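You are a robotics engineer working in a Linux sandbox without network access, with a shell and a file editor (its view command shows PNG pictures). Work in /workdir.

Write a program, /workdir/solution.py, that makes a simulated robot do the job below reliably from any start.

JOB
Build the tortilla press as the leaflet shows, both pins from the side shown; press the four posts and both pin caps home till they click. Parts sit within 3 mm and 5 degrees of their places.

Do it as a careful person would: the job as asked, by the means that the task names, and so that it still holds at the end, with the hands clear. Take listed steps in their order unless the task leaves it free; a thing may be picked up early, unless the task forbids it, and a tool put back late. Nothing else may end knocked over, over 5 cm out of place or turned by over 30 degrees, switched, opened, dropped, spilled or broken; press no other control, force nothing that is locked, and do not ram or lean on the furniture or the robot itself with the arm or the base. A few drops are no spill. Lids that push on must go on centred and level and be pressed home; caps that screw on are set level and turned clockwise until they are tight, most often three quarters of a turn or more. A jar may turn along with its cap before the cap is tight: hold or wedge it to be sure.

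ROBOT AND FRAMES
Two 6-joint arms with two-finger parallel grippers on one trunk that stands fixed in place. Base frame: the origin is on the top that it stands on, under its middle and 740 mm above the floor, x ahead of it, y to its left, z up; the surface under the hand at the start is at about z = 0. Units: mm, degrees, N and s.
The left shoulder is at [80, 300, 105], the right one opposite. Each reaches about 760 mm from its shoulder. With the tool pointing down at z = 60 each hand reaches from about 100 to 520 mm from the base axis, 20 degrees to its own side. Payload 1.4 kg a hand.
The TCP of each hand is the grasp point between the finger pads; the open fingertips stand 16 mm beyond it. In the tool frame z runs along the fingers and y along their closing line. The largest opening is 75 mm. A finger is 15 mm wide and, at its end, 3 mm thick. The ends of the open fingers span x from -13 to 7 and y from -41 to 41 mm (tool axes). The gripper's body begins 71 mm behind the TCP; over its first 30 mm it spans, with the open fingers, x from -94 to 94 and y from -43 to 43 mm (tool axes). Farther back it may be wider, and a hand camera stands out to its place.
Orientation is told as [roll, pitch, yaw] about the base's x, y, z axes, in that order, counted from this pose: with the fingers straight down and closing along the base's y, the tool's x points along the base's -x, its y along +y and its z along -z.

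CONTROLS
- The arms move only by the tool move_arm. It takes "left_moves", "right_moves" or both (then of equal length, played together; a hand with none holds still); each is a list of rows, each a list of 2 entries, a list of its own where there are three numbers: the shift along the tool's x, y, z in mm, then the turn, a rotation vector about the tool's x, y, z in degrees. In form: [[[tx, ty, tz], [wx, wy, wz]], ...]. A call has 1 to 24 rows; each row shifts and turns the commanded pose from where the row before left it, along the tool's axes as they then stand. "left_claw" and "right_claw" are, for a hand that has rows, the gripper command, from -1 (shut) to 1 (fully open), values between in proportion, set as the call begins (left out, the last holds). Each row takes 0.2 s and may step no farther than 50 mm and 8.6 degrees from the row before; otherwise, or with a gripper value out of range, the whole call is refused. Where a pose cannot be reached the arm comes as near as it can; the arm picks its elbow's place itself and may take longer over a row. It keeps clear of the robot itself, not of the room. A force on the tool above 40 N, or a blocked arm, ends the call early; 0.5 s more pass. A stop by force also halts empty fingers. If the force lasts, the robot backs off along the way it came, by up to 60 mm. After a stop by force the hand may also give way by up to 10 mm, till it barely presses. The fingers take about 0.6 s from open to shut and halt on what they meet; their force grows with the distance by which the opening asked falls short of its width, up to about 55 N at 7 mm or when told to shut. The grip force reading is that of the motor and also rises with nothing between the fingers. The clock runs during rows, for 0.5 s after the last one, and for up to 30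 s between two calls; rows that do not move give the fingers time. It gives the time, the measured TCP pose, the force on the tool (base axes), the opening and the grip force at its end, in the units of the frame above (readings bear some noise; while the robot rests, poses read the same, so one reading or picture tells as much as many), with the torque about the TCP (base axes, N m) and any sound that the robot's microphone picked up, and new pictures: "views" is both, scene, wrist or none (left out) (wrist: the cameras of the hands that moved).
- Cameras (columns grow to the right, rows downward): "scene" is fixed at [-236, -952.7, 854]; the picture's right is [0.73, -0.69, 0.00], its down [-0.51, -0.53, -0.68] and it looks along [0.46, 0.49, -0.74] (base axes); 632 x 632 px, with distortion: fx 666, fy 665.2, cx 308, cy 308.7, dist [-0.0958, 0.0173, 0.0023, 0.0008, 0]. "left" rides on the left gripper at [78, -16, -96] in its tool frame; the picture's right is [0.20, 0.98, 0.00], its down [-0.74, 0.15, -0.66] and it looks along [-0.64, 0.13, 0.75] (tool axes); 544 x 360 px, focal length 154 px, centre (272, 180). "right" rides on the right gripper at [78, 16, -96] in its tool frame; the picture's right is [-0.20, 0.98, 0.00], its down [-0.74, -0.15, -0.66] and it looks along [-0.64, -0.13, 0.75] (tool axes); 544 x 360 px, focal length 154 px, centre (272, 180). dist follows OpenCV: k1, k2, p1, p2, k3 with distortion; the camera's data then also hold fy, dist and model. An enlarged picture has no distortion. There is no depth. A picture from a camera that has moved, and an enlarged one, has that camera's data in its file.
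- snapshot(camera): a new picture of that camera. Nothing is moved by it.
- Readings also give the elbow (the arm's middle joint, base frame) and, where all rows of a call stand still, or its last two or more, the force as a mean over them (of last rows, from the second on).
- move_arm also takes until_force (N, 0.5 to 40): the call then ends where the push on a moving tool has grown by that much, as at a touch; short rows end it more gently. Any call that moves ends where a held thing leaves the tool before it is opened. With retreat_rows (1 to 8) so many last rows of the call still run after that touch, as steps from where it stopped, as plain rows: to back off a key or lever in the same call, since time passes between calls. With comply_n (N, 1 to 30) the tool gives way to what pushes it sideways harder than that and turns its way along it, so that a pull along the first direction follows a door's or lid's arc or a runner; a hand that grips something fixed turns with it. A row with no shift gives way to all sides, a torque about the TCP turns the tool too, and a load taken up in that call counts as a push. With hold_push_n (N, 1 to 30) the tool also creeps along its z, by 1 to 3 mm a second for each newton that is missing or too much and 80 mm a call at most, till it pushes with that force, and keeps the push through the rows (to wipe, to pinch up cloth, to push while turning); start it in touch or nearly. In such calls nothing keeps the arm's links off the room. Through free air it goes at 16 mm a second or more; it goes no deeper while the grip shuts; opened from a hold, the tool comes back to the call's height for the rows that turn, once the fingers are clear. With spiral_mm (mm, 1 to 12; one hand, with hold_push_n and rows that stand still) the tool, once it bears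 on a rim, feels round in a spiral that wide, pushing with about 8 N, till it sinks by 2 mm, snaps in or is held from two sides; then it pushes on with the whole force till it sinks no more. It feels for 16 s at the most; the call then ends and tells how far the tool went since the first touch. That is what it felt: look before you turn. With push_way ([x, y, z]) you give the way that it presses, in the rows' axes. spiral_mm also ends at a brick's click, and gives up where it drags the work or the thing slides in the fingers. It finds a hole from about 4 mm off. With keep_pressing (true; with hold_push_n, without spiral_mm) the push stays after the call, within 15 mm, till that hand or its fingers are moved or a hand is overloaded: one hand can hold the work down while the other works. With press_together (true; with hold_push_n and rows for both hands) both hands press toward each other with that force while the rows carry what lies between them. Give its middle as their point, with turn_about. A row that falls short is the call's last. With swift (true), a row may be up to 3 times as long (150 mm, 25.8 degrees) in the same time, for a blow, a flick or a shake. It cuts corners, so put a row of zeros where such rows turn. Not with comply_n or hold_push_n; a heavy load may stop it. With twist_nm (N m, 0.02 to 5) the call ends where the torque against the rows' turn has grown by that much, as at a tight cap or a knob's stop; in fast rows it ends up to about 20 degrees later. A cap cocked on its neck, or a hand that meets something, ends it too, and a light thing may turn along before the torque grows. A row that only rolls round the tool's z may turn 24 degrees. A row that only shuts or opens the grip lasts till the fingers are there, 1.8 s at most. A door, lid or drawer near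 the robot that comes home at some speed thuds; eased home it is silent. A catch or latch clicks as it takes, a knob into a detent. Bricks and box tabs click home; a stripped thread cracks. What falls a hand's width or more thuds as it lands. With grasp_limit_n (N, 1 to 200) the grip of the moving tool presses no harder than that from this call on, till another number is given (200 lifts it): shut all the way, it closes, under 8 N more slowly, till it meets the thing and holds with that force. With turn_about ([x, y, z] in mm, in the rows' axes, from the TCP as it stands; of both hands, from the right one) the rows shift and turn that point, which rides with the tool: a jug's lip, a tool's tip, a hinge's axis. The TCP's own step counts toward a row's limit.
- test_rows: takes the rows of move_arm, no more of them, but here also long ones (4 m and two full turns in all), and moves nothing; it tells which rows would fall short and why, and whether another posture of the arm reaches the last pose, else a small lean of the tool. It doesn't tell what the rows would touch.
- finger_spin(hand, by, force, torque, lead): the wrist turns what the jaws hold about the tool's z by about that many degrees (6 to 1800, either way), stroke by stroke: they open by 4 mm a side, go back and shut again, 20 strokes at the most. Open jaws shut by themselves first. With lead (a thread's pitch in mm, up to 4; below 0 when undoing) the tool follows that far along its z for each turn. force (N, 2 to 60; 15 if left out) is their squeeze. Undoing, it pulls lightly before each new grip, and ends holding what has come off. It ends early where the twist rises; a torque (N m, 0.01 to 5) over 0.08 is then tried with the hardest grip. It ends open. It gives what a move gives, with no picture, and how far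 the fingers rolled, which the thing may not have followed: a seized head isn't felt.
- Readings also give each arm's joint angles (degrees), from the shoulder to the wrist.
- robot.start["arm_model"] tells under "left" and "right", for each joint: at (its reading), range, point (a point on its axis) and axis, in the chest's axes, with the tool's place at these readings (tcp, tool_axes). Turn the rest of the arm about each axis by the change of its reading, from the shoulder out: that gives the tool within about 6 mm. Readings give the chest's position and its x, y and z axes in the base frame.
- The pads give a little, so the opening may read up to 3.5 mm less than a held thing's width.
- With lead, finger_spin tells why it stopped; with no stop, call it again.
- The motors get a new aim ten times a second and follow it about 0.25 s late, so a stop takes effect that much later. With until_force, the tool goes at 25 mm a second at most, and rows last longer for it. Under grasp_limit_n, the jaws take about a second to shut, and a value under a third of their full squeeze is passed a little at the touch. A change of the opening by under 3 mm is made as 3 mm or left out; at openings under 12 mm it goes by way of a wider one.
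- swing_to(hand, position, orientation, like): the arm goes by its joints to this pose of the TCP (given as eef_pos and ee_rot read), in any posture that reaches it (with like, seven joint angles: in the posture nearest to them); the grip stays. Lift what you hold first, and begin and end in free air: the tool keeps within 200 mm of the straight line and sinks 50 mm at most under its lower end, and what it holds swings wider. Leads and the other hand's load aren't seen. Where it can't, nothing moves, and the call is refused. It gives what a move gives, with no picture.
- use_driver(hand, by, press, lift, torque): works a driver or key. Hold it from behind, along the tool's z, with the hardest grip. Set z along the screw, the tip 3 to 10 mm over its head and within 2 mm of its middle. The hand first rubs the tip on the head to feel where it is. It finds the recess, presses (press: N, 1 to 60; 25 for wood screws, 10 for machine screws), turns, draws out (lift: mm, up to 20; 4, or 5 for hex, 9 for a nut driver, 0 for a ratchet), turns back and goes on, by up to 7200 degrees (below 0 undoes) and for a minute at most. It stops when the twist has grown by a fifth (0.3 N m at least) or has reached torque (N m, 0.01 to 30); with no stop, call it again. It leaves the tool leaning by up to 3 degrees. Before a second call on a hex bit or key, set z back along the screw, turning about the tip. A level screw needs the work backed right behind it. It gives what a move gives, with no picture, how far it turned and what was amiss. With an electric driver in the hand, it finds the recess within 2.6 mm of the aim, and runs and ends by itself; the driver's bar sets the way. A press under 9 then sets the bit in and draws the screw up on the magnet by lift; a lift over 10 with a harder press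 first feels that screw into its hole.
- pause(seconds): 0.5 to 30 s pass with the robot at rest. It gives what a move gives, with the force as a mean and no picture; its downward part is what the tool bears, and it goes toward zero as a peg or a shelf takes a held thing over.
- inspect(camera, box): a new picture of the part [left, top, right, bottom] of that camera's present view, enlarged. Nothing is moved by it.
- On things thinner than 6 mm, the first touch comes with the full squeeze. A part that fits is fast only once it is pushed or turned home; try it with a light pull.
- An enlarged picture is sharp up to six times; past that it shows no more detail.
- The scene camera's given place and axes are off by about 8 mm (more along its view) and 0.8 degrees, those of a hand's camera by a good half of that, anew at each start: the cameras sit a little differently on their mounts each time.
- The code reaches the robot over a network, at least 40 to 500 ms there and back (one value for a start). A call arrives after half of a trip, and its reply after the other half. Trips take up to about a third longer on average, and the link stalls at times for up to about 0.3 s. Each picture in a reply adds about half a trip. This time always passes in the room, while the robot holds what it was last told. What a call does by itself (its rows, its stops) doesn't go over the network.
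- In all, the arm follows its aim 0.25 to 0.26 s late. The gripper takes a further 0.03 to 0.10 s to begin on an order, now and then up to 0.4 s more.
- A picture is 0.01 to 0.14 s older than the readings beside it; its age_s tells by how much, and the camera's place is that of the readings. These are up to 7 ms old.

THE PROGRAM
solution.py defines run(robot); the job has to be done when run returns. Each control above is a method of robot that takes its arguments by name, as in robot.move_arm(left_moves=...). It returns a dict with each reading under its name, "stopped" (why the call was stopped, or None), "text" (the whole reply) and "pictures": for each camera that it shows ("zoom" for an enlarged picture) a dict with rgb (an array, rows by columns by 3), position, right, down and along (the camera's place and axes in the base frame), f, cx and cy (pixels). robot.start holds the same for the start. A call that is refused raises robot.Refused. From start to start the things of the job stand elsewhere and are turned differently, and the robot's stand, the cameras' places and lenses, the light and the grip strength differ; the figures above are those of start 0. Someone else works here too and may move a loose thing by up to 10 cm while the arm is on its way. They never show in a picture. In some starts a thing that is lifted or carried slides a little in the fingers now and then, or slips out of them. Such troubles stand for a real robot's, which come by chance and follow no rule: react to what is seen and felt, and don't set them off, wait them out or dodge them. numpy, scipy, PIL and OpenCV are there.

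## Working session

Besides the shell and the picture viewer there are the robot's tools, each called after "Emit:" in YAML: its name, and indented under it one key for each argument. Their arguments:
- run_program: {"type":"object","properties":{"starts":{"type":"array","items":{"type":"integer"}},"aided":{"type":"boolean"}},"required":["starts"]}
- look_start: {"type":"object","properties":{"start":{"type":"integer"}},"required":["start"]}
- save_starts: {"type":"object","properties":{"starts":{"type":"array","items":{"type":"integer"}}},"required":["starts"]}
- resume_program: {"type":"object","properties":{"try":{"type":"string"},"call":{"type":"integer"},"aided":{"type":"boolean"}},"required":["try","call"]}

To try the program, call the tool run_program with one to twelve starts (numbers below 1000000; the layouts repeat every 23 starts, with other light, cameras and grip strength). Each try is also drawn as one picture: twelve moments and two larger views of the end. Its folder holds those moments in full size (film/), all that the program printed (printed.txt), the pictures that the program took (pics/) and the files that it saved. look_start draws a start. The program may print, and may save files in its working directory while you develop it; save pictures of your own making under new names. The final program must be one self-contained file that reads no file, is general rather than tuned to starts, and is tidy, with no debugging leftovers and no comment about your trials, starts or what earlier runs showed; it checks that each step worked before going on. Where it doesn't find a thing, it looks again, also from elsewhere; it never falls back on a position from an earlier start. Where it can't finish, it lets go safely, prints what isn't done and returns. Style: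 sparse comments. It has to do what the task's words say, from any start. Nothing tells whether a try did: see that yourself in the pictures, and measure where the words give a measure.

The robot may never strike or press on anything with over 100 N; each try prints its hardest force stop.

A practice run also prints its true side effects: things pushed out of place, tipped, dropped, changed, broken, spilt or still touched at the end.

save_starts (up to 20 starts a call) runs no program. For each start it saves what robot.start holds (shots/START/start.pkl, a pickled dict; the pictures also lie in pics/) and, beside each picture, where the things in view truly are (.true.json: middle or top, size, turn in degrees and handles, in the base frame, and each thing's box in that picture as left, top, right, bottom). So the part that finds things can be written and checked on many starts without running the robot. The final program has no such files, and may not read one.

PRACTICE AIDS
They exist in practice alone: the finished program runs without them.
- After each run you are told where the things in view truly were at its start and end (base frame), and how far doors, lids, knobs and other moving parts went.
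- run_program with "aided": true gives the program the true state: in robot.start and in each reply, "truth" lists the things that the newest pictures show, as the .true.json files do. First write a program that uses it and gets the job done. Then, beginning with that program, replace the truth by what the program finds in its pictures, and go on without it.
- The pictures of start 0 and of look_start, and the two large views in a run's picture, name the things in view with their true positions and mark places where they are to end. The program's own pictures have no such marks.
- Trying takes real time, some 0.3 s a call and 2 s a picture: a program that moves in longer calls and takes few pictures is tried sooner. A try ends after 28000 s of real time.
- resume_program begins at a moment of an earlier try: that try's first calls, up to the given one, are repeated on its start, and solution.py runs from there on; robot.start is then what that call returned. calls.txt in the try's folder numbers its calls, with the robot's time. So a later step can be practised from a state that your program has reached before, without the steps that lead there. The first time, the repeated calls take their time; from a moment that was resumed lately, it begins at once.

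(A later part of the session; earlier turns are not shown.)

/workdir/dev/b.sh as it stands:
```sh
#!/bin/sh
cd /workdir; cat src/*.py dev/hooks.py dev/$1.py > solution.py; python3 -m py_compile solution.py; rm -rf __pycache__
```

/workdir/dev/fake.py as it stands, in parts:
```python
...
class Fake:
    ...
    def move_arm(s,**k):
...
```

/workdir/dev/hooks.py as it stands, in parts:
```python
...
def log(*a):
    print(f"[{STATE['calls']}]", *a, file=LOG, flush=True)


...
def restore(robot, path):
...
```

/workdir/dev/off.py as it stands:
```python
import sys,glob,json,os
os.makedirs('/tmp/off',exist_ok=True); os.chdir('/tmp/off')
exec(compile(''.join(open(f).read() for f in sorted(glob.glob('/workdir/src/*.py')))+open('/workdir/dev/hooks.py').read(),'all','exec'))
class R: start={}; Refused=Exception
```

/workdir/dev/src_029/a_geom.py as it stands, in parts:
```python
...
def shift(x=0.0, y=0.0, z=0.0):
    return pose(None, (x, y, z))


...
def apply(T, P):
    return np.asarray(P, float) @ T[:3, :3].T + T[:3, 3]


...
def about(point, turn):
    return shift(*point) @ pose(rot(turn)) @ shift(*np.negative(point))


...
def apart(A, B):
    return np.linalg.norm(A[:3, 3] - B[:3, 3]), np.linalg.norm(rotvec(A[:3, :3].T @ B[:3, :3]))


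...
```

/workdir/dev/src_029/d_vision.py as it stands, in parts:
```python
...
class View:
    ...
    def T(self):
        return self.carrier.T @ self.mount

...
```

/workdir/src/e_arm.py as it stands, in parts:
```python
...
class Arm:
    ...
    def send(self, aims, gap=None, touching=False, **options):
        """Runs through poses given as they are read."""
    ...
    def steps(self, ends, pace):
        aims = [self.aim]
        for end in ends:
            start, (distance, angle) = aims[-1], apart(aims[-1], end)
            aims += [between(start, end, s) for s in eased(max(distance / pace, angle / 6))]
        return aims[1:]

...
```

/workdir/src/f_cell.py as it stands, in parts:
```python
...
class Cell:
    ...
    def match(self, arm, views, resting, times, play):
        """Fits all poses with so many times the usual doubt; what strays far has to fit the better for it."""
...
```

```bash
cd /workdir; awk '{n=substr($1,2)+0} n>=660&&n<=716' runs/030_start92/log.txt | sed 's/array//g; s/  */ /g' | cut -c1-230; ls runs/030_start101 runs/030_start101/film | head -60
```

```text
[664] plan cap 10.9 1.5s | l w18/29 tilt -55>-56 to [ 188. -317. 88.]
[666] mv r 21 t 671.4 [19.9, -529.8, 190.8] F [-1.3, -2.2, 2.1] gap 29.4 
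[668] mv l 24 t 677.1 [314.9, -265.1, 114.6] F [-2.0, 6.9, 0.0] gap 28.8 {'left_claw': -0.23} 
[669] mv l 3 t 678.3 [250.1, -306.9, 105.0] F [-1.0, 7.2, -1.3] gap 28.8 {'left_claw': -0.23} 
[670] obs l ['1.47 0.72 0.72 cap', '1.50 0.69 0.69 cap', '1.44 0.70 0.70 cap'] base: [ 3.3 0. 1.3 -0.2 0.2 -0.3] cap: [ 2.7 -1.6 1.3 0.1 0.2 -0. ]
[672] mv l 3 t 680.9 [255.2, -307.9, 85.4] F [-0.7, 3.0, 1.2] gap 28.8 
[673] mv l 1 t 681.7 [252.9, -308.9, 80.4] F [-2.3, 9.7, -1.6] gap 28.8 
[674] mv l 4 t 683.1 [252.8, -310.6, 64.7] F [-0.5, 0.8, 1.9] gap 28.8 
[675] mv l 2 t 684.3 [253.1, -311.2, 64.5] F [0.0, 0.1, 1.2] gap 16.8 {'left_claw': -1.0} 
[676] mv l 5 t 685.9 [252.8, -312.6, 98.9] F [-1.0, 2.8, -2.4] gap 16.8 
[679] mv l 8 t 688.4 [191.1, -288.9, 126.8] F [2.5, -8.6, 1.5] gap 16.8 
[681] obs lw ['1.61 0.78 0.91 base'] base: [ 0.6 -2.4 3.9 -0.9 0. 0.1] cap: [ 0.1 2.7 0.2 0.7 -0. 0.1]
[681] cap [ 0.6 31.8 32.5] [ 2.5 -8.6 1.5] [ 0. -0.6 0.6] [ 292.23 -366.13]
[682] mv l 4 t 690.7 [191.3, -292.4, 96.7] F [-0.2, -0.7, 2.3] gap 16.8 
[684] mv r 12 t 693.8 [177.0, -469.9, 123.4] F [0.8, -1.2, 1.0] gap 0.0 {'right_claw': -1.0} 
[686] obs rw ['0.88 0.88 0.92 base'] base: [-1. -0.5 0.2 0.1 -0.1 0.1]
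[687] mv r 6 t 696.4 [174.9, -471.1, 94.6] F [0.8, 1.6, 1.6] gap 0.0 
[689] obs rw ['0.88 0.88 0.91 base'] base: [-0.5 -1.4 -0.5 -0. -0.1 -0.3]
[690] mv r 8 t 699.5 [174.2, -447.6, 93.7] F [1.3, -3.0, 0.6] gap 0.0 
[691] mv l 6 t 701.2 [189.1, -305.9, 98.1] F [-2.3, 7.7, 0.2] gap 16.8 
[693] obs lw ['1.52 0.69 0.69 cap', '1.49 0.70 0.70 cap', '1.39 0.70 0.70 cap'] base: [-2.5 0. -0.5 -0.3 0.2 -0.3] cap: [ 0.1 -1.8 0.1 -0.9 0. -0.2]
[693] cap [ 1.1 13.2 5.3] [-2.3 7.7 0.2] [ 0.6 -2. 1.7] [ 290.44 -366.44]
[694] mv l 8 t 704.9 [188.4, -303.9, 92.5] F [-2.4, 6.2, -1.6] gap 16.8 
[696] obs lw ['1.51 0.66 0.66 cap', '1.50 0.70 0.70 cap', '1.35 0.68 0.68 cap'] base: [-0.4 -0.2 -0.7 -0.1 -0. -0. ] cap: [-0. -0.1 -0. 0.4 0. -0. ]
[696] cap [ 0.7 15.3 0.1] [-2.4 6.2 -1.6] [ 0.2 -2.8 -0.2] [ 290.25 -366.3 ]
[697] mv l 6 t 708.3 [189.4, -313.0, 92.7] F [-1.9, 5.7, -1.0] gap 16.8 
[698] mv l 4 t 709.7 [189.5, -319.8, 94.2] F [-2.1, 7.2, -1.1] gap 16.8 
[698] mv r 4 t 709.7 [173.0, -444.3, 93.9] F [0.2, -2.8, 0.7] gap 0.0 
[698] press 2 (([-2.1, 0.7, -0.4, -0.1, -0.3, -0. ]), ([-2.1, 7.2, -1.1])) (([ 1. , 0.2, -0.3, -0. , 0.3, 0. ]), ([ 0.2, -2.8, 0.7]))
[699] mv l 5 t 711.3 [189.2, -320.6, 94.4] F [-2.5, 10.7, -1.1] gap 16.8 
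[699] mv r 5 t 711.3 [172.3, -443.1, 93.9] F [-1.2, -2.7, -1.9] gap 0.0 
[699] press 6 (([-2.7, 0.3, 0.2, -0.1, -0.3, -0.1]), ([-2.5, 10.7, -1.1])) (([ 2.2, 0.9, -0.4, -0.2, 0.6, -0. ]), ([-1.2, -2.7, -1.9]))
[700] mv l 5 t 712.8 [189.4, -321.0, 94.7] F [0.3, 7.6, -0.3] gap 16.8 
[700] mv r 5 t 712.8 [171.7, -442.4, 94.0] F [-0.6, -6.8, -1.6] gap 0.0 
[700] press 10 (([-3.2, 0.4, 0.3, -0.1, -0.4, -0.1]), ([ 0.3, 7.6, -0.3])) (([ 3. , 1.3, -0.5, -0.3, 0.8, -0.1]), ([-0.6, -6.8, -1.6]))
[701] mv l 5 t 714.4 [189.1, -321.7, 94.0] F [-0.7, 14.3, -0.2] gap 16.8 
[701] mv r 5 t 714.4 [170.9, -441.6, 93.6] F [-1.6, -12.7, 0.7] gap 0.0 
[701] press 14 (([-3. , 0.3, 1.3, -0.2, -0.7, 0. ]), ([-0.7, 14.3, -0.2])) (([ 4.1, 1.5, -0.2, -0.4, 1. , -0.2]), ([ -1.6, -12.7, 0.7]))
[702] mv l 5 t 716.0 [189.7, -322.0, 95.6] F [-1.7, 18.7, -1.2] gap 16.8 
[702] mv r 5 t 716.0 [169.2, -441.1, 93.7] F [2.2, -17.7, 0.4] gap 0.0 
[702] press 18 (([-4.6, 0.4, 0.6, -0.3, -0.9, 0.1]), ([-1.7, 18.7, -1.2])) (([ 5.7, 1.3, -0.5, -0.5, 1.3, -0.4]), ([ 2.2, -17.7, 0.4]))
[703] mv l 5 t 717.6 [189.7, -322.6, 96.1] F [-2.8, 26.5, -1.0] gap 16.8 
[703] mv r 5 t 717.6 [168.1, -440.5, 93.3] F [1.3, -19.7, 2.2] gap 0.0 
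[703] press 22 (([-5.4, 0.2, 0.9, -0.3, -1.1, 0.2]), ([-2.8, 26.5, -1. ])) (([ 7. , 1.2, -0.3, -0.6, 1.6, -0.5]), ([ 1.3, -19.7, 2.2]))
[704] mv l 5 t 718.8 [189.9, -322.9, 96.6] F [-3.2, 26.3, -2.4] gap 16.8 ['right hand out of reach, approached as far as the arm can: row 3 (row 3: joint 4 at its end (1 is at the shoulder); short by 3.0 mm and 1.0 degrees)']
[704] mv r 5 t 718.8 [168.4, -439.6, 92.7] F [-3.8, -21.3, 3.2] gap 0.0 ['right hand out of reach, approached as far as the arm can: row 3 (row 3: joint 4 at its end (1 is at the shoulder); short by 3.0 mm and 1.0 degrees)']
[704] press 26 (([-6. , 0.3, 0.8, -0.3, -1.2, 0.2]), ([-3.2, 26.3, -2.4])) (([ 7.2, 1.9, 0.4, -0.5, 1.9, -0.7]), ([ -3.8, -21.3, 3.2]))
[705] mv l 21 t 719.9 [189.7, -323.4, 97.7] F [2.6, 14.2, 3.0] gap 16.8 ['right hand out of reach, approached as far as the arm can: row 2 (row 2: joint 4 at its end (1 is at the shoulder); short by 6.0 mm and 1.0 degrees)']
[705] mv r 21 t 719.9 [167.5, -438.4, 91.5] F [-2.8, -24.2, 6.7] gap 0.0 ['right hand out of reach, approached as far as the arm can: row 2 (row 2: joint 4 at its end (1 is at the shoulder); short by 6.0 mm and 1.0 degrees)']
[705] press 30 (([-7.1, -0.2, 0.6, -0.4, -1.4, 0.3]), ([ 2.6, 14.2, 3. ])) (([ 8.7, 2.2, 1.7, -0.5, 1.9, -0.8]), ([ -2.8, -24.2, 6.7]))
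[706] mv l 23 t 720.9 [189.8, -323.6, 97.8] F [1.4, 17.6, 0.7] gap 16.8 ['right hand out of reach, approached as far as the arm can: row 2 (row 2: joint 4 at its end (1 is at the shoulder); short by 8.0 mm and 2.0 degrees)']
[706] mv r 23 t 720.9 [168.5, -438.2, 90.4] F [-3.9, -25.5, 6.5] gap 0.0 ['right hand out of reach, approached as far as the arm can: row 2 (row 2: joint 4 at its end (1 is at the shoulder); short by 8.0 mm and 2.0 degrees)']
[706] press 34 (([-7.4, -0.2, 0.7, -0.3, -1.9, 0.5]), ([ 1.4, 17.6, 0.7])) (([ 8. , 2.5, 2.9, -0.5, 2.2, -1.2]), ([ -3.9, -25.5, 6.5]))
[707] TROUBLE the rows must be a list of 1 to 24 entries ['attempt:2279', 'g:2480', 'fit_cap:2250', 'press:907', 'push:898', 'move:889', 'g:2330', 'call:67', '_answer:53']
[708] mv l 6 t 722.8 [203.9, -304.7, 129.5] F [0.7, 15.6, -11.9] gap 16.9 
[710] mv r 13 t 726.1 [41.7, -564.5, 193.6] F [-1.1, -1.8, 1.7] gap 0.0 
[712] mv l 24 t 730.5 [486.0, -60.7, 177.5] F [1.9, -0.1, -0.4] gap 0.0 stopped in row 14 (left hand): the held thing left the tool; the commanded pose is now the measured one ['heard: thud, thud', 'stopped in row 14 (left hand): 
[714] mv l 19 t 735.2 [194.6, 492.6, 190.1] F [1.0, -1.2, -0.4] gap 0.0 
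[716] mv r 4 t 736.7 [20.0, -531.0, 189.6] F [0.9, 2.2, -3.6] gap 0.0 
runs/030_start101:
calls.txt
cp_0085_fit_post.pkl
cp_0144_fit_post.pkl
cp_0217_fit_post.pkl
cp_0242_fit_post.pkl
cp_0290_lay.pkl
cp_0338_fit_pin.pkl
cp_0380_fit_cap.pkl
cp_0445_review.pkl
film
film.png
log.txt
obs
pics
printed.txt
solution.py

runs/030_start101/film:
00_0s.png
01_67s.png
02_124s.png
03_176s.png
04_248s.png
05_344s.png
06_523s.png
07_729s.png
08_915s.png
09_1079s.png
10_1335s.png
11_1517s.png
```

```bash
cd /workdir; grep -E "^\[[0-9]+\]   (cap|pin) |checkpoint" runs/030_start111/log.txt | sed 's/array//g; s/  */ /g' | awk '{print $1,$2,$3,$(NF-2),$(NF-1),$NF}' | tr '\n' ';' | cut -c1-2500; echo; awk '{n=substr($1,2)+0} n>=585' runs/030_start111/log.txt | sed 's/array//g; s/  */ /g' | cut -c1-200; sed -n 440,450p runs/030_start101/calls.txt | cut -c1-160; grep plan runs/030_start101/log.txt | tail -4
```

```text
[54] checkpoint fit_post [54] checkpoint fit_post;[101] checkpoint fit_post [101] checkpoint fit_post;[159] checkpoint fit_post [159] checkpoint fit_post;[228] checkpoint fit_post [228] checkpoint fit_post;[275] checkpoint lay [275] checkpoint lay;[314] checkpoint fit_pin [314] checkpoint fit_pin;[333] pin [ ] [315.57 -14.89];[337] pin [ -1.6] [315.4 -14.3];[340] pin [ [315.33 -14. ];[343] pin [ -2.1] [315.2 -13.75];[346] pin [ -2.2] [315.34 -13.35];[349] pin [ 0.4] [315.43 -13.63];[352] pin [ [315.23 -13.5 ];[354] checkpoint fit_cap [354] checkpoint fit_cap;[392] cap [ 0.3] [315.78 -15.02];[404] cap [-1.8 ] [315. -15.29];[407] cap [ ] [315.09 -15.05];[418] checkpoint review [418] checkpoint review;[427] checkpoint lay [427] checkpoint lay;[427] checkpoint lay [427] checkpoint lay;[470] checkpoint fit_pin [470] checkpoint fit_pin;[490] pin [ -1.4] [316.28 -15.55];[494] pin [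 [315.79 -15.1 ];[497] pin [ ] [315.86 -15.09];[500] pin [ -2.2] [315.5 -14.73];[503] pin [ -0.2] [315.81 -14.89];[506] pin [ -1.8] [315.8 -14.43];[509] pin [ -1.3] [315.77 -14.01];[511] checkpoint fit_cap [511] checkpoint fit_cap;[571] cap [ ] [315.87 -16.09];[583] cap [-1.2 -0.4] [315.63 -15.89];[597] checkpoint review [597] checkpoint review;[610] checkpoint lay [610] checkpoint lay;

[585] mv l 4 t 735.1 [216.9, 37.2, 89.0] F [2.8, 1.8, 1.4] gap 17.0 
[585] mv r 4 t 735.1 [213.2, -72.1, 96.3] F [2.7, 1.6, 2.0] gap 0.0 
[585] press 2 (([ 0.5, 0.3, -1. , -0. , 0.1, -0.1]), ([2.8, 1.8, 1.4])) (([ 0.7, 0.8, 1. , -0.3, 0.3, 0.3]), ([2.7, 1.6, 2. ]))
[586] mv l 4 t 736.5 [217.4, 35.6, 89.6] F [-1.4, 5.7, -2.8] gap 17.0 
[586] mv r 4 t 736.5 [212.2, -71.3, 97.5] F [1.2, -5.3, -0.2] gap 0.0 
[586] press 6 (([-1.2, 0.8, -0.5, 0.2, -0.2, -0.2]), ([-1.4, 5.7, -2.8])) (([ 1.8, 1.8, 0. , -0.5, 0.7, 0.2]), ([ 1.2, -5.3, -0.2]))
[587] mv l 4 t 737.9 [217.1, 34.6, 90.0] F [-2.4, 9.6, -0.6] gap 17.0 
[587] mv r 4 t 737.9 [212.4, -70.6, 97.1] F [1.7, -6.9, 0.7] gap 0.0 
[587] press 10 (([-2.2, 0.4, -0.1, -0.1, -0.5, 0. ]), ([-2.4, 9.6, -0.6])) (([ 1.7, 2.4, 0.5, -1. , 0.9, 0.2]), ([ 1.7, -6.9, 0.7]))
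[588] mv l 4 t 739.5 [217.2, 34.1, 90.4] F [-1.1, 11.3, -1.0] gap 17.0 
[588] mv r 4 t 739.5 [211.6, -69.5, 97.7] F [2.1, -7.5, 1.9] gap 0.0 
[588] press 14 (([-2.8, 0.4, -0.1, -0.1, -0.6, 0. ]), ([-1.1, 11.3, -1. ])) (([ 2.5, 3.7, 0.1, -1.2, 0.9, -0. ]), ([ 2.1, -7.5, 1.9]))
[589] mv l 4 t 740.9 [217.6, 33.5, 91.0] F [1.0, 15.4, -1.6] gap 17.0 
[589] mv r 4 t 740.9 [211.5, -68.8, 98.5] F [3.2, -13.0, 0.0] gap 0.0 
[589] press 18 (([-3.7, 0.7, -0.2, 0.1, -0.8, 0.1]), ([ 1. , 15.4, -1.6])) (([ 2.6, 4.6, -0.6, -1.4, 0.8, -0. ]), ([ 3.2, -13. , 0. ]))
[590] mv l 4 t 742.4 [217.6, 32.8, 91.8] F [-5.2, 20.5, -3.0] gap 17.0 
[590] mv r 4 t 742.4 [211.2, -67.5, 99.2] F [-3.1, -21.7, -3.0] gap 0.0 
[590] press 22 (([-4.7, 0.6, -0.4, 0. , -0.7, 0.3]), ([-5.2, 20.5, -3. ])) (([ 3. , 6. , -1. , -1.6, 1.1, 0. ]), ([ -3.1, -21.7, -3. ]))
[591] mv l 4 t 743.8 [218.0, 32.2, 91.8] F [-1.6, 22.1, 0.9] gap 17.0 
[591] mv r 4 t 743.8 [211.3, -66.7, 99.4] F [-3.5, -24.6, -2.8] gap 0.0 
[591] press 26 (([-5.2, 1. , -0. , 0.1, -1.2, 0.3]), ([-1.6, 22.1, 0.9])) (([ 3. , 6.8, -1.1, -2. , 1.2, -0.1]), ([ -3.5, -24.6, -2.8]))
[592] mv l 4 t 745.2 [217.9, 31.3, 92.4] F [-2.1, 29.9, -4.1] gap 17.0 
[592] mv r 4 t 745.2 [211.0, -65.9, 99.4] F [0.6, -22.6, 0.3] gap 0.0 
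[592] press 30 (([-6.3, 0.9, 0.1, 0.2, -1.3, 0.4]), ([-2.1, 29.9, -4.1])) (([ 3.4, 7.7, -0.9, -2.4, 1.3, -0.1]), ([ 0.6, -22.6, 0.3]))
[593] mv l 4 t 747.0 [215.0, 39.7, 89.6] F [2.0, 2.7, 5.8] gap 17.0 stopped in row 4 (right hand): the arm was blocked (hand on something outside); the commanded pose is now the measured one ['heard: 
[593] mv r 4 t 747.0 [206.8, -78.4, 97.9] F [-0.9, -1.3, -2.0] gap 0.0 stopped in row 4 (right hand): the arm was blocked (hand on something outside); the commanded pose is now the measured one ['hear
[593] press 34 (([ 1.9, -1.9, -2.8, 0.1, 0.8, -0.4]), ([2. , 2.7, 5.8])) (([ 7.4, -4.9, -1.4, 0.7, 2.2, -0.8]), ([-0.9, -1.3, -2. ]))
[594] mv l 4 t 748.5 [215.0, 38.8, 88.6] F [-1.4, 9.1, 8.0] gap 17.0 ['stops so far: 1']
[594] mv r 4 t 748.5 [212.5, -68.8, 98.7] F [0.1, -1.3, 1.6] gap 0.0 ['stops so far: 1']
[595] mv l 2 t 749.7 [216.0, 34.6, 88.4] F [-0.1, 1.9, 0.4] gap 25.0 {'left_claw': -0.33} ['stops so far: 1']
[596] mv l 5 t 751.4 [223.2, 26.3, 131.0] F [-0.7, 1.3, -2.6] gap 25.0 ['stops so far: 1']
[597] mv r 8 t 753.6 [219.7, -75.1, 131.9] F [-0.5, 0.8, -2.1] gap 0.0 ['stops so far: 1']
[597] checkpoint review
[599] mv l 21 t 758.7 [195.7, 491.8, 190.9] F [0.5, 0.5, 1.6] gap 25.0 ['stops so far: 1']
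[601] mv r 13 t 762.2 [192.2, -481.6, 164.7] F [0.7, -1.8, 0.4] gap 0.0 ['stops so far: 1']
[603] mv l 1 t 763.2 [196.0, 491.2, 191.0] F [2.1, 1.0, 1.5] gap 25.0 ['stops so far: 1']
[605] mv r 2 t 764.4 [192.7, -491.1, 190.9] F [-0.7, 1.5, -4.1] gap 0.0 ['stops so far: 1']
[608] mv l 13 t 768.2 [290.6, 77.8, 201.7] F [-0.3, 0.5, 1.2] gap 25.0 ['stops so far: 1']
[610] obs lw ['1.66 0.84 0.87 base'] base: [-1.1 4.2 -1.4 0.4 0.2 -0.6] lever: [-0. 4.7 -2.4 0.4 -0.6 -0.9]
[610] checkpoint lay
[610] lay lever [0.3 1.4 2.4] [0.3 0. ]
[612] mv l 13 t 772.8 [191.2, 492.0, 191.3] F [0.7, 0.9, 2.1] gap 25.0 ['stops so far: 1']
[612] END 1333s cpu 112s MB 254
440 604.5 s move_arm
441 606.0 s move_arm
442 610.5 s move_arm
443 611.8 s move_arm
444 613.5 s move_arm
445 615.8 s move_arm
446 616.1 s test_rows
447 621.1 s move_arm
448 621.4 s test_rows
449 625.1 s move_arm
450 625.4 s test_rows
[339] plan pin 8.1 0.5s | r w18/29 tilt -0>-10 to [433. -70.  68.]
[380] plan pin 7.3 0.0s | r w0/0 tilt -14>-14 to [433. -67.  70.]
[381] plan cap 16.6 3.8s | r w18/29 tilt 0>-15 to [251. 126.  22.] | l w18/29 tilt -40>-40 to [435.  41.  67.]
[400] plan cap 9.0 0.0s | l w18/29 tilt -40>-40 to [435.  39.  66.]
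```

```bash
cd /workdir; grep -E "sight base|examined" runs/030_start111/log.txt | head -5 | cut -c1-250; grep -E "obs .* base:" runs/030_start111/log.txt | head -12 | sed 's/array//g; s/  */ /g' | cut -c1-150; cat dev/r45b.py; cat > dev/r101.py <<'EOF'
def run(robot):
    for cam, box in (('scene', [220, 200, 400, 380]), ('right', [180, 100, 360, 220]), ('left', [130, 60, 410, 250])):
        robot.inspect(camera=cam, box=box)
    robot.snapshot(camera='right')
EOF
cp dev/r101.py solution.py
```

```text
[14]   sight base 0.97 1.00 1 [331. -17.  19.]
[14] examined (1196, 1196) 343s [('base', 333, -28), ('lid', 214, 168), ('board', 251, -344), ('rack', 250, -194), ('leaflet', 574, -54), ('lever', 442, 217), ('tall post', 441, -344), ('tall post', 132, -70), ('jar', 309, 398), ('short post', 405, -
[20] examined (573, 545) 2s []
[28] examined (489, 544) 1s []
[36] examined (495, 544) 1s []
[18] obs l ['0.97 0.97 0.97 base'] base: [12.5 6.1 -8.4 2.3 -1.8 -1.9]
[26] obs r ['0.97 0.97 0.97 base'] base: [ 0.4 -2. -0.5 0.9 4.5 -1.5]
[42] obs l ['0.95 0.95 0.95 base'] base: [ 1.3 -2.2 5. -0.6 -0.2 0.1]
[66] obs l ['1.09 0.28 0.28 base', '1.53 0.81 0.81 short post'] base: [-28.8 16.7 0.3 0.2 0.3 0.2] short post: [ 0. 0.7 0.3 -0.9 -0.2 -0.1]
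[68] obs l ['1.80 0.84 0.84 short post'] base: [ 2.2 1.5 -0.2 0.1 -0.2 0.3] short post: [ 0. 0.1 -0.1 0.2 -0.1 0. ]
[75] obs l ['1.86 0.90 0.90 short post'] base: [-0.2 0.4 1.9 -0.4 -0.3 0.3] short post: [-0.9 0.7 1.7 -0.2 -0.5 0.8]
[85] obs l ['1.84 0.91 0.91 short post'] base: [ 0.2 0.1 -1.1 0.2 -0.3 0.2] short post: [ 0.2 -0.3 -2.7 -0.4 -0.3 0.1]
[88] obs l ['1.82 0.90 0.90 short post'] base: [-1.5 -1.4 -0.3 -0. -0.1 -0.2] short post: [-0.6 -0.2 0.1 -0.1 0.4 -0.1]
[92] obs l ['1.79 0.88 0.88 short post'] base: [-0.3 -0. -0.3 -0.1 -0.1 -0. ] short post: [ 1.2 0.3 -0.1 0.2 -0.9 -0.1]
[94] obs l ['1.88 0.94 0.94 short post'] base: [ 0.4 -0.2 -0. -0. -0.1 -0.1] short post: [-0.5 -0.1 -0.1 -0.1 0.6 0.1]
[114] obs r ['1.81 0.89 0.89 short post'] base: [-7.9 6.1 3.2 0.5 -0.2 0.5] short post: [1.2 0.6 0.2 0.3 0.2 1.8]
[116] obs r ['1.80 0.86 0.86 short post'] base: [-0.2 1.9 0.4 0. -0.1 -0. ] short post: [-0.1 0.3 -0. 0.2 0. -0.3]
exec(open('/workdir/dev/off.py').read())
b,name,side=restore(R,'026_start45/cp_0184*')
cell=b.cell
post=b.find(name); post.level()
print(post.T.round(2),post.floor,post.parent, post.corners()[:,2].min())
print([ (t.name,t.middle().round()) for t in cell.things])
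width,height,x=POSTS[name]; base=b.base
seat = shift(x, side * POST_Y, DECK - SOCKET_DEPTH)
goal=Station([base.T @ seat, base.T @ seat @ HALF_TURN], [(0, 0, 45)], price=lambda arm, tools: (tilt_of(tools) / 9) ** 2)
t=time.time()
try:
    for s in b.plan(post,post_grasps(width,height),[*b.post_stations(post),goal]): print(describe(s))
except Trouble as e: print(e)
print(time.time()-t)
```

Emit:
resume_program:
  try: "030_start101"
  call: 445

```text
start 101: the program ran to its end; ended at 617 s after 4 calls; force stops 0; side effects: tp pin1 is still touched; picture: runs/031_start101/film.png
truly, at the start (base frame, mm): press base middle [343.0, -10.0, 14.0], turned -89.0 degrees; press lid middle [265.0, 243.0, 21.0], turned 6.0 degrees; press lever middle [436.0, 264.0, 25.0], turned 5.0 degrees; hinge pin middle [156.0, -362.0, 22.0], turned -4.0 degrees; hinge pin middle [211.0, -365.0, 22.0], turned -4.0 degrees; short post middle [446.0, -213.0, 8.0], turned -118.0 degrees; short post middle [122.0, -121.0, 8.0], turned 44.0 degrees; tall post middle [154.0, 17.0, 8.0], turned 124.0 degrees; tall post middle [410.0, -145.0, 42.0], turned 145.0 degrees; pin cap middle [266.0, -330.0, 17.0], turned 176.0 degrees; pin cap middle [262.0, -390.0, 17.0], turned 176.0 degrees; cactus jelly jar middle [320.0, 395.0, 41.0], turned -90.0 degrees; post rack middle [255.0, -195.0, 10.0], turned -90.0 degrees; cactus jelly jar middle [210.0, 395.0, 41.0], turned -90.0 degrees; pin board middle [211.0, -361.0, 11.0], turned -94.0 degrees; gift crate middle [347.0, 565.0, 20.0], turned -90.0 degrees
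truly, at the end (base frame, mm): press base middle [342.0, -22.0, 28.0], turned -94.0 degrees; press lid middle [352.0, -20.0, 63.0], turned -95.0 degrees; press lever middle [436.0, 264.0, 25.0], turned 5.0 degrees; hinge pin middle [156.0, -362.0, 22.0], turned -4.0 degrees; hinge pin middle [439.0, -27.0, 78.0], turned 140.0 degrees; short post middle [441.0, -3.0, 61.0], turned -94.0 degrees; short post middle [438.0, -50.0, 65.0], turned -95.0 degrees; tall post middle [234.0, -35.0, 64.0], turned -94.0 degrees; tall post middle [238.0, 13.0, 59.0], turned -94.0 degrees; pin cap middle [442.0, 16.0, 73.0], turned 153.0 degrees; pin cap middle [262.0, -390.0, 17.0], turned 176.0 degrees; tortilla press leaflet middle [601.0, -54.0, 133.0], turned -93.0 degrees; post rack middle [255.0, -195.0, 10.0], turned -90.0 degrees; pin board middle [211.0, -361.0, 11.0], turned -94.0 degrees; cactus jelly jar middle [320.0, 395.0, 41.0], turned -90.0 degrees; cactus jelly jar middle [210.0, 395.0, 41.0], turned -90.0 degrees
```

```bash
cd /workdir; ls runs/031_start101/pics; python3 - <<'EOF'
import cv2,glob,numpy as np
fs=sorted(glob.glob('/workdir/runs/031_start101/pics/*.png'))
ims=[cv2.imread(f) for f in fs if 'zoom' in f][:3]
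h=480
ims=[cv2.resize(i,(int(i.shape[1]*h/i.shape[0]),h)) for i in ims]
cv2.imwrite('/workdir/dev/o.jpg',np.hstack(ims[:2]))
EOF
```

```text
490_zoom.json
490_zoom.png
491_zoom.json
491_zoom.png
492_zoom.json
492_zoom.png
493_right.json
493_right.png
```

View /workdir/dev/o.jpg

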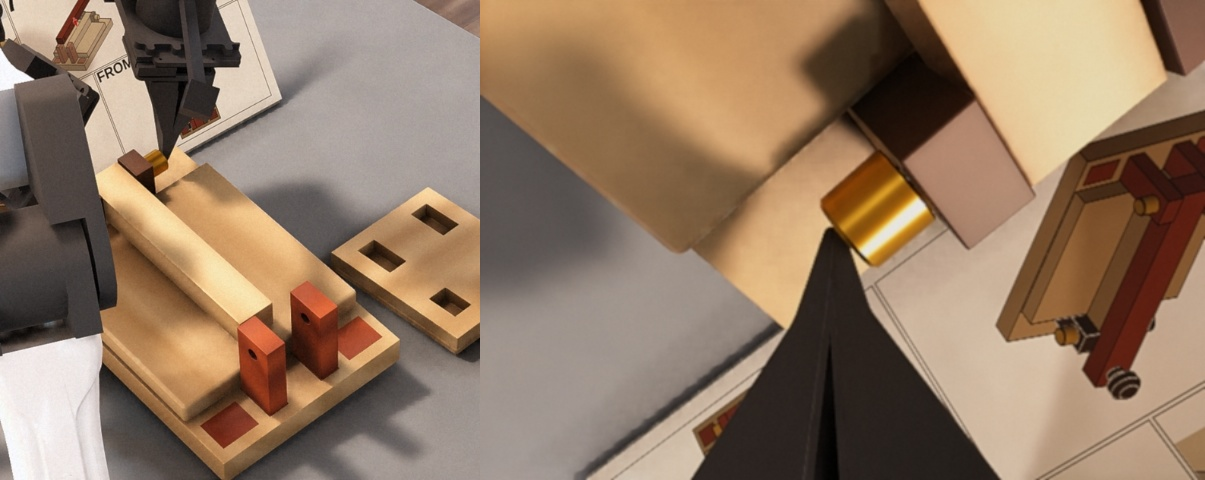

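```bash
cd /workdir
cat > solution.py <<'EOF'
def run(robot):
    z = [[0, 0, 0], [0, 0, 0]]
    for claw in (-1, -0.84, -0.68):
        r = robot.move_arm(right_moves=[z] * 3, right_claw=claw)
        print(claw, r['right_finger_gap'], r['right_finger_force'], r['right_force'], r['right_eef_pos'], [l for l in r['text'].split('\n') if 'heard' in l])
EOF
python3 - <<'EOF'
import re,glob,pickle,numpy as np,collections
s=pickle.load(open('/workdir/shots/0/start.pkl','rb'))
print(s['arm_model']['right']['range'], s['arm_model']['right']['at'])
D=collections.defaultdict(list)
for f in sorted(glob.glob('/workdir/runs/0[23][079]_*/log.txt')):
    prev={}
    for l in open(f):
        m=re.match(r'\[(\d+)\]\s+mv (\w) (\d+) t [\d.]+ (\[.*?\]) F (\[.*?\]) gap ([-\d.]+)',l)
        if not m: continue
        p,F,g=np.array(eval(m[4])),np.array(eval(m[5])),float(m[6])
        q=prev.get(m[2]); prev[m[2]]=(p,l)
        if q is not None and 25<p[2]-q[0][2]<60 and int(m[3])<=9 and np.linalg.norm((p-q[0])[:2])<35:
            kind='empty' if not ("claw': -1.0" in q[1]) else 'held%d'%round(g/4)
            D[kind].append((F[2],f.split('/')[3],m[1]))
for k,v in sorted(D.items()):
    v.sort(); print(k,len(v),np.percentile([a[0] for a in v],[1,10,50,90]).round(1),v[:4])
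EOF
```

```text
[[-148.0, 173.0], [-88.0, 118.0], [0.0, 0.0], [2.0, 175.0], [-88.0, 88.0], [2.0, 178.0], [-118.0, 118.0]] [0.19, 24.87, 0.0, 72.84, 81.93, 89.65, 0.42]
empty 682 [-3.6 -2.8 -2.  -0.8] [(np.float64(-11.9), '030_start92', '708'), (np.float64(-10.7), '030_start101', '445'), (np.float64(-6.1), '029_start79', '365'), (np.float64(-4.1), '030_start111', '605')]
held0 4 [-3.1 -3.  -2.6 -1.8] [(np.float64(-3.1), '029_start74', '203'), (np.float64(-2.9), '030_start113', '272'), (np.float64(-2.4), '030_start109', '186'), (np.float64(-1.5), '029_start71', '345')]
held15 6 [-2.5 -2.5 -2.2 -1.6] [(np.float64(-2.5), '029_start60', '94'), (np.float64(-2.5), '030_start111', '111'), (np.float64(-2.2), '029_start82', '66'), (np.float64(-2.1), '030_start108', '172')]
held4 240 [-3.5 -3.  -2.3 -1.3] [(np.float64(-4.1), '030_start110', '400'), (np.float64(-3.7), '027_start52', '300'), (np.float64(-3.6), '027_start52', '167'), (np.float64(-3.4), '027_start46', '426')]
held6 128 [-3.5 -2.7 -2.  -1.2] [(np.float64(-3.8), '030_start92', '160'), (np.float64(-3.5), '027_start46', '57'), (np.float64(-3.5), '030_start92', '214'), (np.float64(-3.3), '027_start52', '116')]
held7 62 [-7.4 -6.9 -4.2 -2.5] [(np.float64(-7.7), '030_start114', '393'), (np.float64(-7.2), '027_start52', '223'), (np.float64(-7.2), '029_start76', '378'), (np.float64(-7.1), '027_start47', '302')]
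held8 152 [-6.9 -3.5 -2.3 -1.4] [(np.float64(-7.7), '027_start55', '214'), (np.float64(-7.0), '029_start67', '357'), (np.float64(-6.9), '030_start101', '311'), (np.float64(-6.8), '027_start68', '205')]
```

Emit:
resume_program:
  try: "030_start101"
  call: 445

```text
start 101: the program ran to its end; ended at 620 s after 3 calls; force stops 0; side effects: tp pin1 is still touched; picture: runs/032_start101/film.png
truly, at the start (base frame, mm): press base middle [343.0, -10.0, 14.0], turned -89.0 degrees; press lid middle [265.0, 243.0, 21.0], turned 6.0 degrees; press lever middle [436.0, 264.0, 25.0], turned 5.0 degrees; hinge pin middle [156.0, -362.0, 22.0], turned -4.0 degrees; hinge pin middle [211.0, -365.0, 22.0], turned -4.0 degrees; short post middle [446.0, -213.0, 8.0], turned -118.0 degrees; short post middle [122.0, -121.0, 8.0], turned 44.0 degrees; tall post middle [154.0, 17.0, 8.0], turned 124.0 degrees; tall post middle [410.0, -145.0, 42.0], turned 145.0 degrees; pin cap middle [266.0, -330.0, 17.0], turned 176.0 degrees; pin cap middle [262.0, -390.0, 17.0], turned 176.0 degrees; cactus jelly jar middle [320.0, 395.0, 41.0], turned -90.0 degrees; post rack middle [255.0, -195.0, 10.0], turned -90.0 degrees; cactus jelly jar middle [210.0, 395.0, 41.0], turned -90.0 degrees; pin board middle [211.0, -361.0, 11.0], turned -94.0 degrees; gift crate middle [347.0, 565.0, 20.0], turned -90.0 degrees
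truly, at the end (base frame, mm): press base middle [345.0, -20.0, 29.0], turned -92.0 degrees; press lid middle [354.0, -18.0, 64.0], turned -93.0 degrees; press lever middle [436.0, 264.0, 25.0], turned 5.0 degrees; hinge pin middle [156.0, -362.0, 22.0], turned -4.0 degrees; hinge pin middle [441.0, -22.0, 81.0], turned 146.0 degrees; short post middle [443.0, 2.0, 64.0], turned -93.0 degrees; short post middle [441.0, -45.0, 68.0], turned -93.0 degrees; tall post middle [237.0, -37.0, 63.0], turned -92.0 degrees; tall post middle [239.0, 11.0, 59.0], turned -92.0 degrees; pin cap middle [442.0, 21.0, 76.0], turned 159.0 degrees; pin cap middle [262.0, -390.0, 17.0], turned 176.0 degrees; tortilla press leaflet middle [601.0, -54.0, 133.0], turned -93.0 degrees; post rack middle [255.0, -195.0, 10.0], turned -90.0 degrees; pin board middle [211.0, -361.0, 11.0], turned -94.0 degrees; cactus jelly jar middle [320.0, 395.0, 41.0], turned -90.0 degrees; cactus jelly jar middle [210.0, 395.0, 41.0], turned -90.0 degrees
-1 0.0 39.0 [-2.1, 1.7, -9.8] [440.3, -83.9, 94.5] []
-0.84 6.0 0.1 [-4.7, 0.5, -8.8] [440.7, -85.0, 95.3] []
-0.68 11.7 0.0 [3.6, 2.4, -6.0] [440.4, -85.3, 95.1] []
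```

```bash
cd /workdir; cat > dev/m6.py <<'EOF'
def run(robot):
    b, name = restore(robot, '030_start101/cp_0445*')
    cell, base = b.cell, b.base
    arm = cell.arms[1]
    A = arm.aim
    print('yaw of tool in base', (base.T[:3, :3].T @ arm.hand.T[:3, :3]).round(2))
    def go(d, pace=4):
        r = arm.send(arm.steps([shift(*base.T[:3, :3] @ d) @ A], pace), touching=True)
        print(d, (base.T[:3, :3].T @ (arm.read - A)[:3, 3]).round(1), arm.force, r['stopped'])
    for d in ((0, 6, -25), (0, 10, -35), (0, 10, -41), (0, 10, -47), (0, 10, -53), (0, 0, -53), (0, -8, -45), (0, -10, -10)):
        go(np.array(d, float))
    robot.inspect(camera='right', box=[180, 100, 360, 220])
EOF
sh dev/b.sh m6
```

```text
(no output)
```

Emit:
resume_program:
  try: "030_start101"
  call: 445

```text
start 101: the program ran to its end; ended at 631 s after 9 calls; force stops 0; side effects: tp pin1 is still touched; picture: runs/033_start101/film.png
truly, at the start (base frame, mm): press base middle [343.0, -10.0, 14.0], turned -89.0 degrees; press lid middle [265.0, 243.0, 21.0], turned 6.0 degrees; press lever middle [436.0, 264.0, 25.0], turned 5.0 degrees; hinge pin middle [156.0, -362.0, 22.0], turned -4.0 degrees; hinge pin middle [211.0, -365.0, 22.0], turned -4.0 degrees; short post middle [446.0, -213.0, 8.0], turned -118.0 degrees; short post middle [122.0, -121.0, 8.0], turned 44.0 degrees; tall post middle [154.0, 17.0, 8.0], turned 124.0 degrees; tall post middle [410.0, -145.0, 42.0], turned 145.0 degrees; pin cap middle [266.0, -330.0, 17.0], turned 176.0 degrees; pin cap middle [262.0, -390.0, 17.0], turned 176.0 degrees; cactus jelly jar middle [320.0, 395.0, 41.0], turned -90.0 degrees; post rack middle [255.0, -195.0, 10.0], turned -90.0 degrees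; cactus jelly jar middle [210.0, 395.0, 41.0], turned -90.0 degrees; pin board middle [211.0, -361.0, 11.0], turned -94.0 degrees; gift crate middle [347.0, 565.0, 20.0], turned -90.0 degrees
truly, at the end (base frame, mm): press base middle [343.0, -29.0, 24.0], turned -96.0 degrees; press lid middle [355.0, -27.0, 58.0], turned -96.0 degrees; press lever middle [436.0, 264.0, 25.0], turned 5.0 degrees; hinge pin middle [156.0, -362.0, 22.0], turned -4.0 degrees; hinge pin middle [441.0, -38.0, 70.0], turned 140.0 degrees; short post middle [444.0, -14.0, 53.0], turned -96.0 degrees; short post middle [439.0, -60.0, 57.0], turned -96.0 degrees; tall post middle [236.0, -38.0, 63.0], turned -96.0 degrees; tall post middle [241.0, 9.0, 59.0], turned -96.0 degrees; pin cap middle [445.0, 5.0, 65.0], turned 153.0 degrees; pin cap middle [262.0, -390.0, 17.0], turned 176.0 degrees; tortilla press leaflet middle [601.0, -54.0, 133.0], turned -93.0 degrees; post rack middle [255.0, -195.0, 10.0], turned -90.0 degrees; pin board middle [211.0, -361.0, 11.0], turned -94.0 degrees; cactus jelly jar middle [320.0, 395.0, 41.0], turned -90.0 degrees; cactus jelly jar middle [210.0, 395.0, 41.0], turned -90.0 degrees
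yaw of tool in base [[-0.87  0.47  0.14]
 [ 0.49  0.86  0.16]
 [-0.04  0.21 -0.98]]
[  0.   6. -25.] [  0.6   2.7 -28.7] [ 4.2  0.8 -3.9] None
[  0.  10. -35.] [  2.    6.2 -34.3] [ 4.  -2.4  5.1] None
[  0.  10. -41.] [  1.    6.  -36.7] [ 4.2 -3.8 10.6] None
[  0.  10. -47.] [  1.    6.3 -37.9] [-2.6 -8.6 14. ] None
[  0.  10. -53.] [  0.7   6.4 -39.2] [  1.1 -10.   23.6] None
[  0.   0. -53.] [  1.9   4.6 -39.5] [ 0.5 -5.3 18.9] None
[  0.  -8. -45.] [  3.8   1.6 -38. ] [3.  1.5 8.4] None
[  0. -10. -10.] [ -4.3 -10.4 -15. ] [-6.3 -0.8 -9.1] None
```

```bash
cd /workdir; cat > dev/m6.py <<'EOF'
def run(robot):
    b, name = restore(robot, '030_start101/cp_0445*')
    cell, base = b.cell, b.base
    arm = cell.arms[1]
    A = arm.aim
    ax = base.T[:3, :3]
    def go(d, lean=0, pace=4):
        T = shift(*ax @ d) @ A
        T = about(apply(T, (0, 0, 16)), lean * ax[:, 0]) @ T
        r = arm.send(arm.steps([T], pace), touching=True)
        print(d, lean, (ax.T @ (apply(arm.read, (0, 0, 16)) - apply(A, (0, 0, 16)))).round(1), apart(arm.read, T), arm.force, r['stopped'])
    go((0, 6, -30))
    for lean in (8, 16, 24):
        go((0, 6, -30), lean)
    go((0, -6, -30), 24)
    go((0, -10, -5), 24)
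    robot.inspect(camera='right', box=[180, 100, 360, 220])
EOF
sh dev/b.sh m6
```

```text
(no output)
```

Emit:
resume_program:
  try: "030_start101"
  call: 445

```text
start 101: the program ran to its end; ended at 627 s after 7 calls; force stops 0; side effects: tp pin1 is still touched; picture: runs/034_start101/film.png
truly, at the start (base frame, mm): press base middle [343.0, -10.0, 14.0], turned -89.0 degrees; press lid middle [265.0, 243.0, 21.0], turned 6.0 degrees; press lever middle [436.0, 264.0, 25.0], turned 5.0 degrees; hinge pin middle [156.0, -362.0, 22.0], turned -4.0 degrees; hinge pin middle [211.0, -365.0, 22.0], turned -4.0 degrees; short post middle [446.0, -213.0, 8.0], turned -118.0 degrees; short post middle [122.0, -121.0, 8.0], turned 44.0 degrees; tall post middle [154.0, 17.0, 8.0], turned 124.0 degrees; tall post middle [410.0, -145.0, 42.0], turned 145.0 degrees; pin cap middle [266.0, -330.0, 17.0], turned 176.0 degrees; pin cap middle [262.0, -390.0, 17.0], turned 176.0 degrees; cactus jelly jar middle [320.0, 395.0, 41.0], turned -90.0 degrees; post rack middle [255.0, -195.0, 10.0], turned -90.0 degrees; cactus jelly jar middle [210.0, 395.0, 41.0], turned -90.0 degrees; pin board middle [211.0, -361.0, 11.0], turned -94.0 degrees; gift crate middle [347.0, 565.0, 20.0], turned -90.0 degrees
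truly, at the end (base frame, mm): press base middle [344.0, -34.0, 23.0], turned -97.0 degrees; press lid middle [354.0, -35.0, 58.0], turned -97.0 degrees; press lever middle [436.0, 264.0, 25.0], turned 5.0 degrees; hinge pin middle [156.0, -362.0, 22.0], turned -4.0 degrees; hinge pin middle [440.0, -48.0, 74.0], turned 166.0 degrees; short post middle [444.0, -22.0, 59.0], turned -97.0 degrees; short post middle [438.0, -69.0, 59.0], turned -97.0 degrees; tall post middle [235.0, -44.0, 55.0], turned -97.0 degrees; tall post middle [241.0, 3.0, 55.0], turned -97.0 degrees; pin cap middle [445.0, -5.0, 73.0], turned 169.0 degrees; pin cap middle [262.0, -390.0, 17.0], turned 176.0 degrees; tortilla press leaflet middle [601.0, -54.0, 133.0], turned -93.0 degrees; post rack middle [255.0, -195.0, 10.0], turned -90.0 degrees; pin board middle [211.0, -361.0, 11.0], turned -94.0 degrees; cactus jelly jar middle [320.0, 395.0, 41.0], turned -90.0 degrees; cactus jelly jar middle [210.0, 395.0, 41.0], turned -90.0 degrees
(0, 6, -30) 0 [  1.4   2.5 -32. ] (np.float64(4.010767841213093), np.float64(1.031190801516978)) [-2.6 -2.5 -4.9] None
(0, 6, -30) 8 [  2.4   2.3 -34.7] (np.float64(6.07346115467082), np.float64(1.6588083141050058)) [-2.7 -0.4 -4.5] None
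(0, 6, -30) 16 [  3.    2.7 -35.3] (np.float64(6.558087555975968), np.float64(1.7773174267446732)) [ 6.7  2.4 -2.6] None
(0, 6, -30) 24 [  3.9   3.5 -36.1] (np.float64(7.278962922156134), np.float64(1.7998361784469288)) [ 6.9  2.7 -2.5] None
(0, -6, -30) 24 [  1.3  -6.  -36. ] (np.float64(6.045350950394554), np.float64(0.9807858315189587)) [ 6.3  3.2 -4.1] None
(0, -10, -5) 24 [ -5.4 -16.6 -17.6] (np.float64(14.47610217952064), np.float64(3.282062375196701)) [-1.2  1.9 -9.8] None
```

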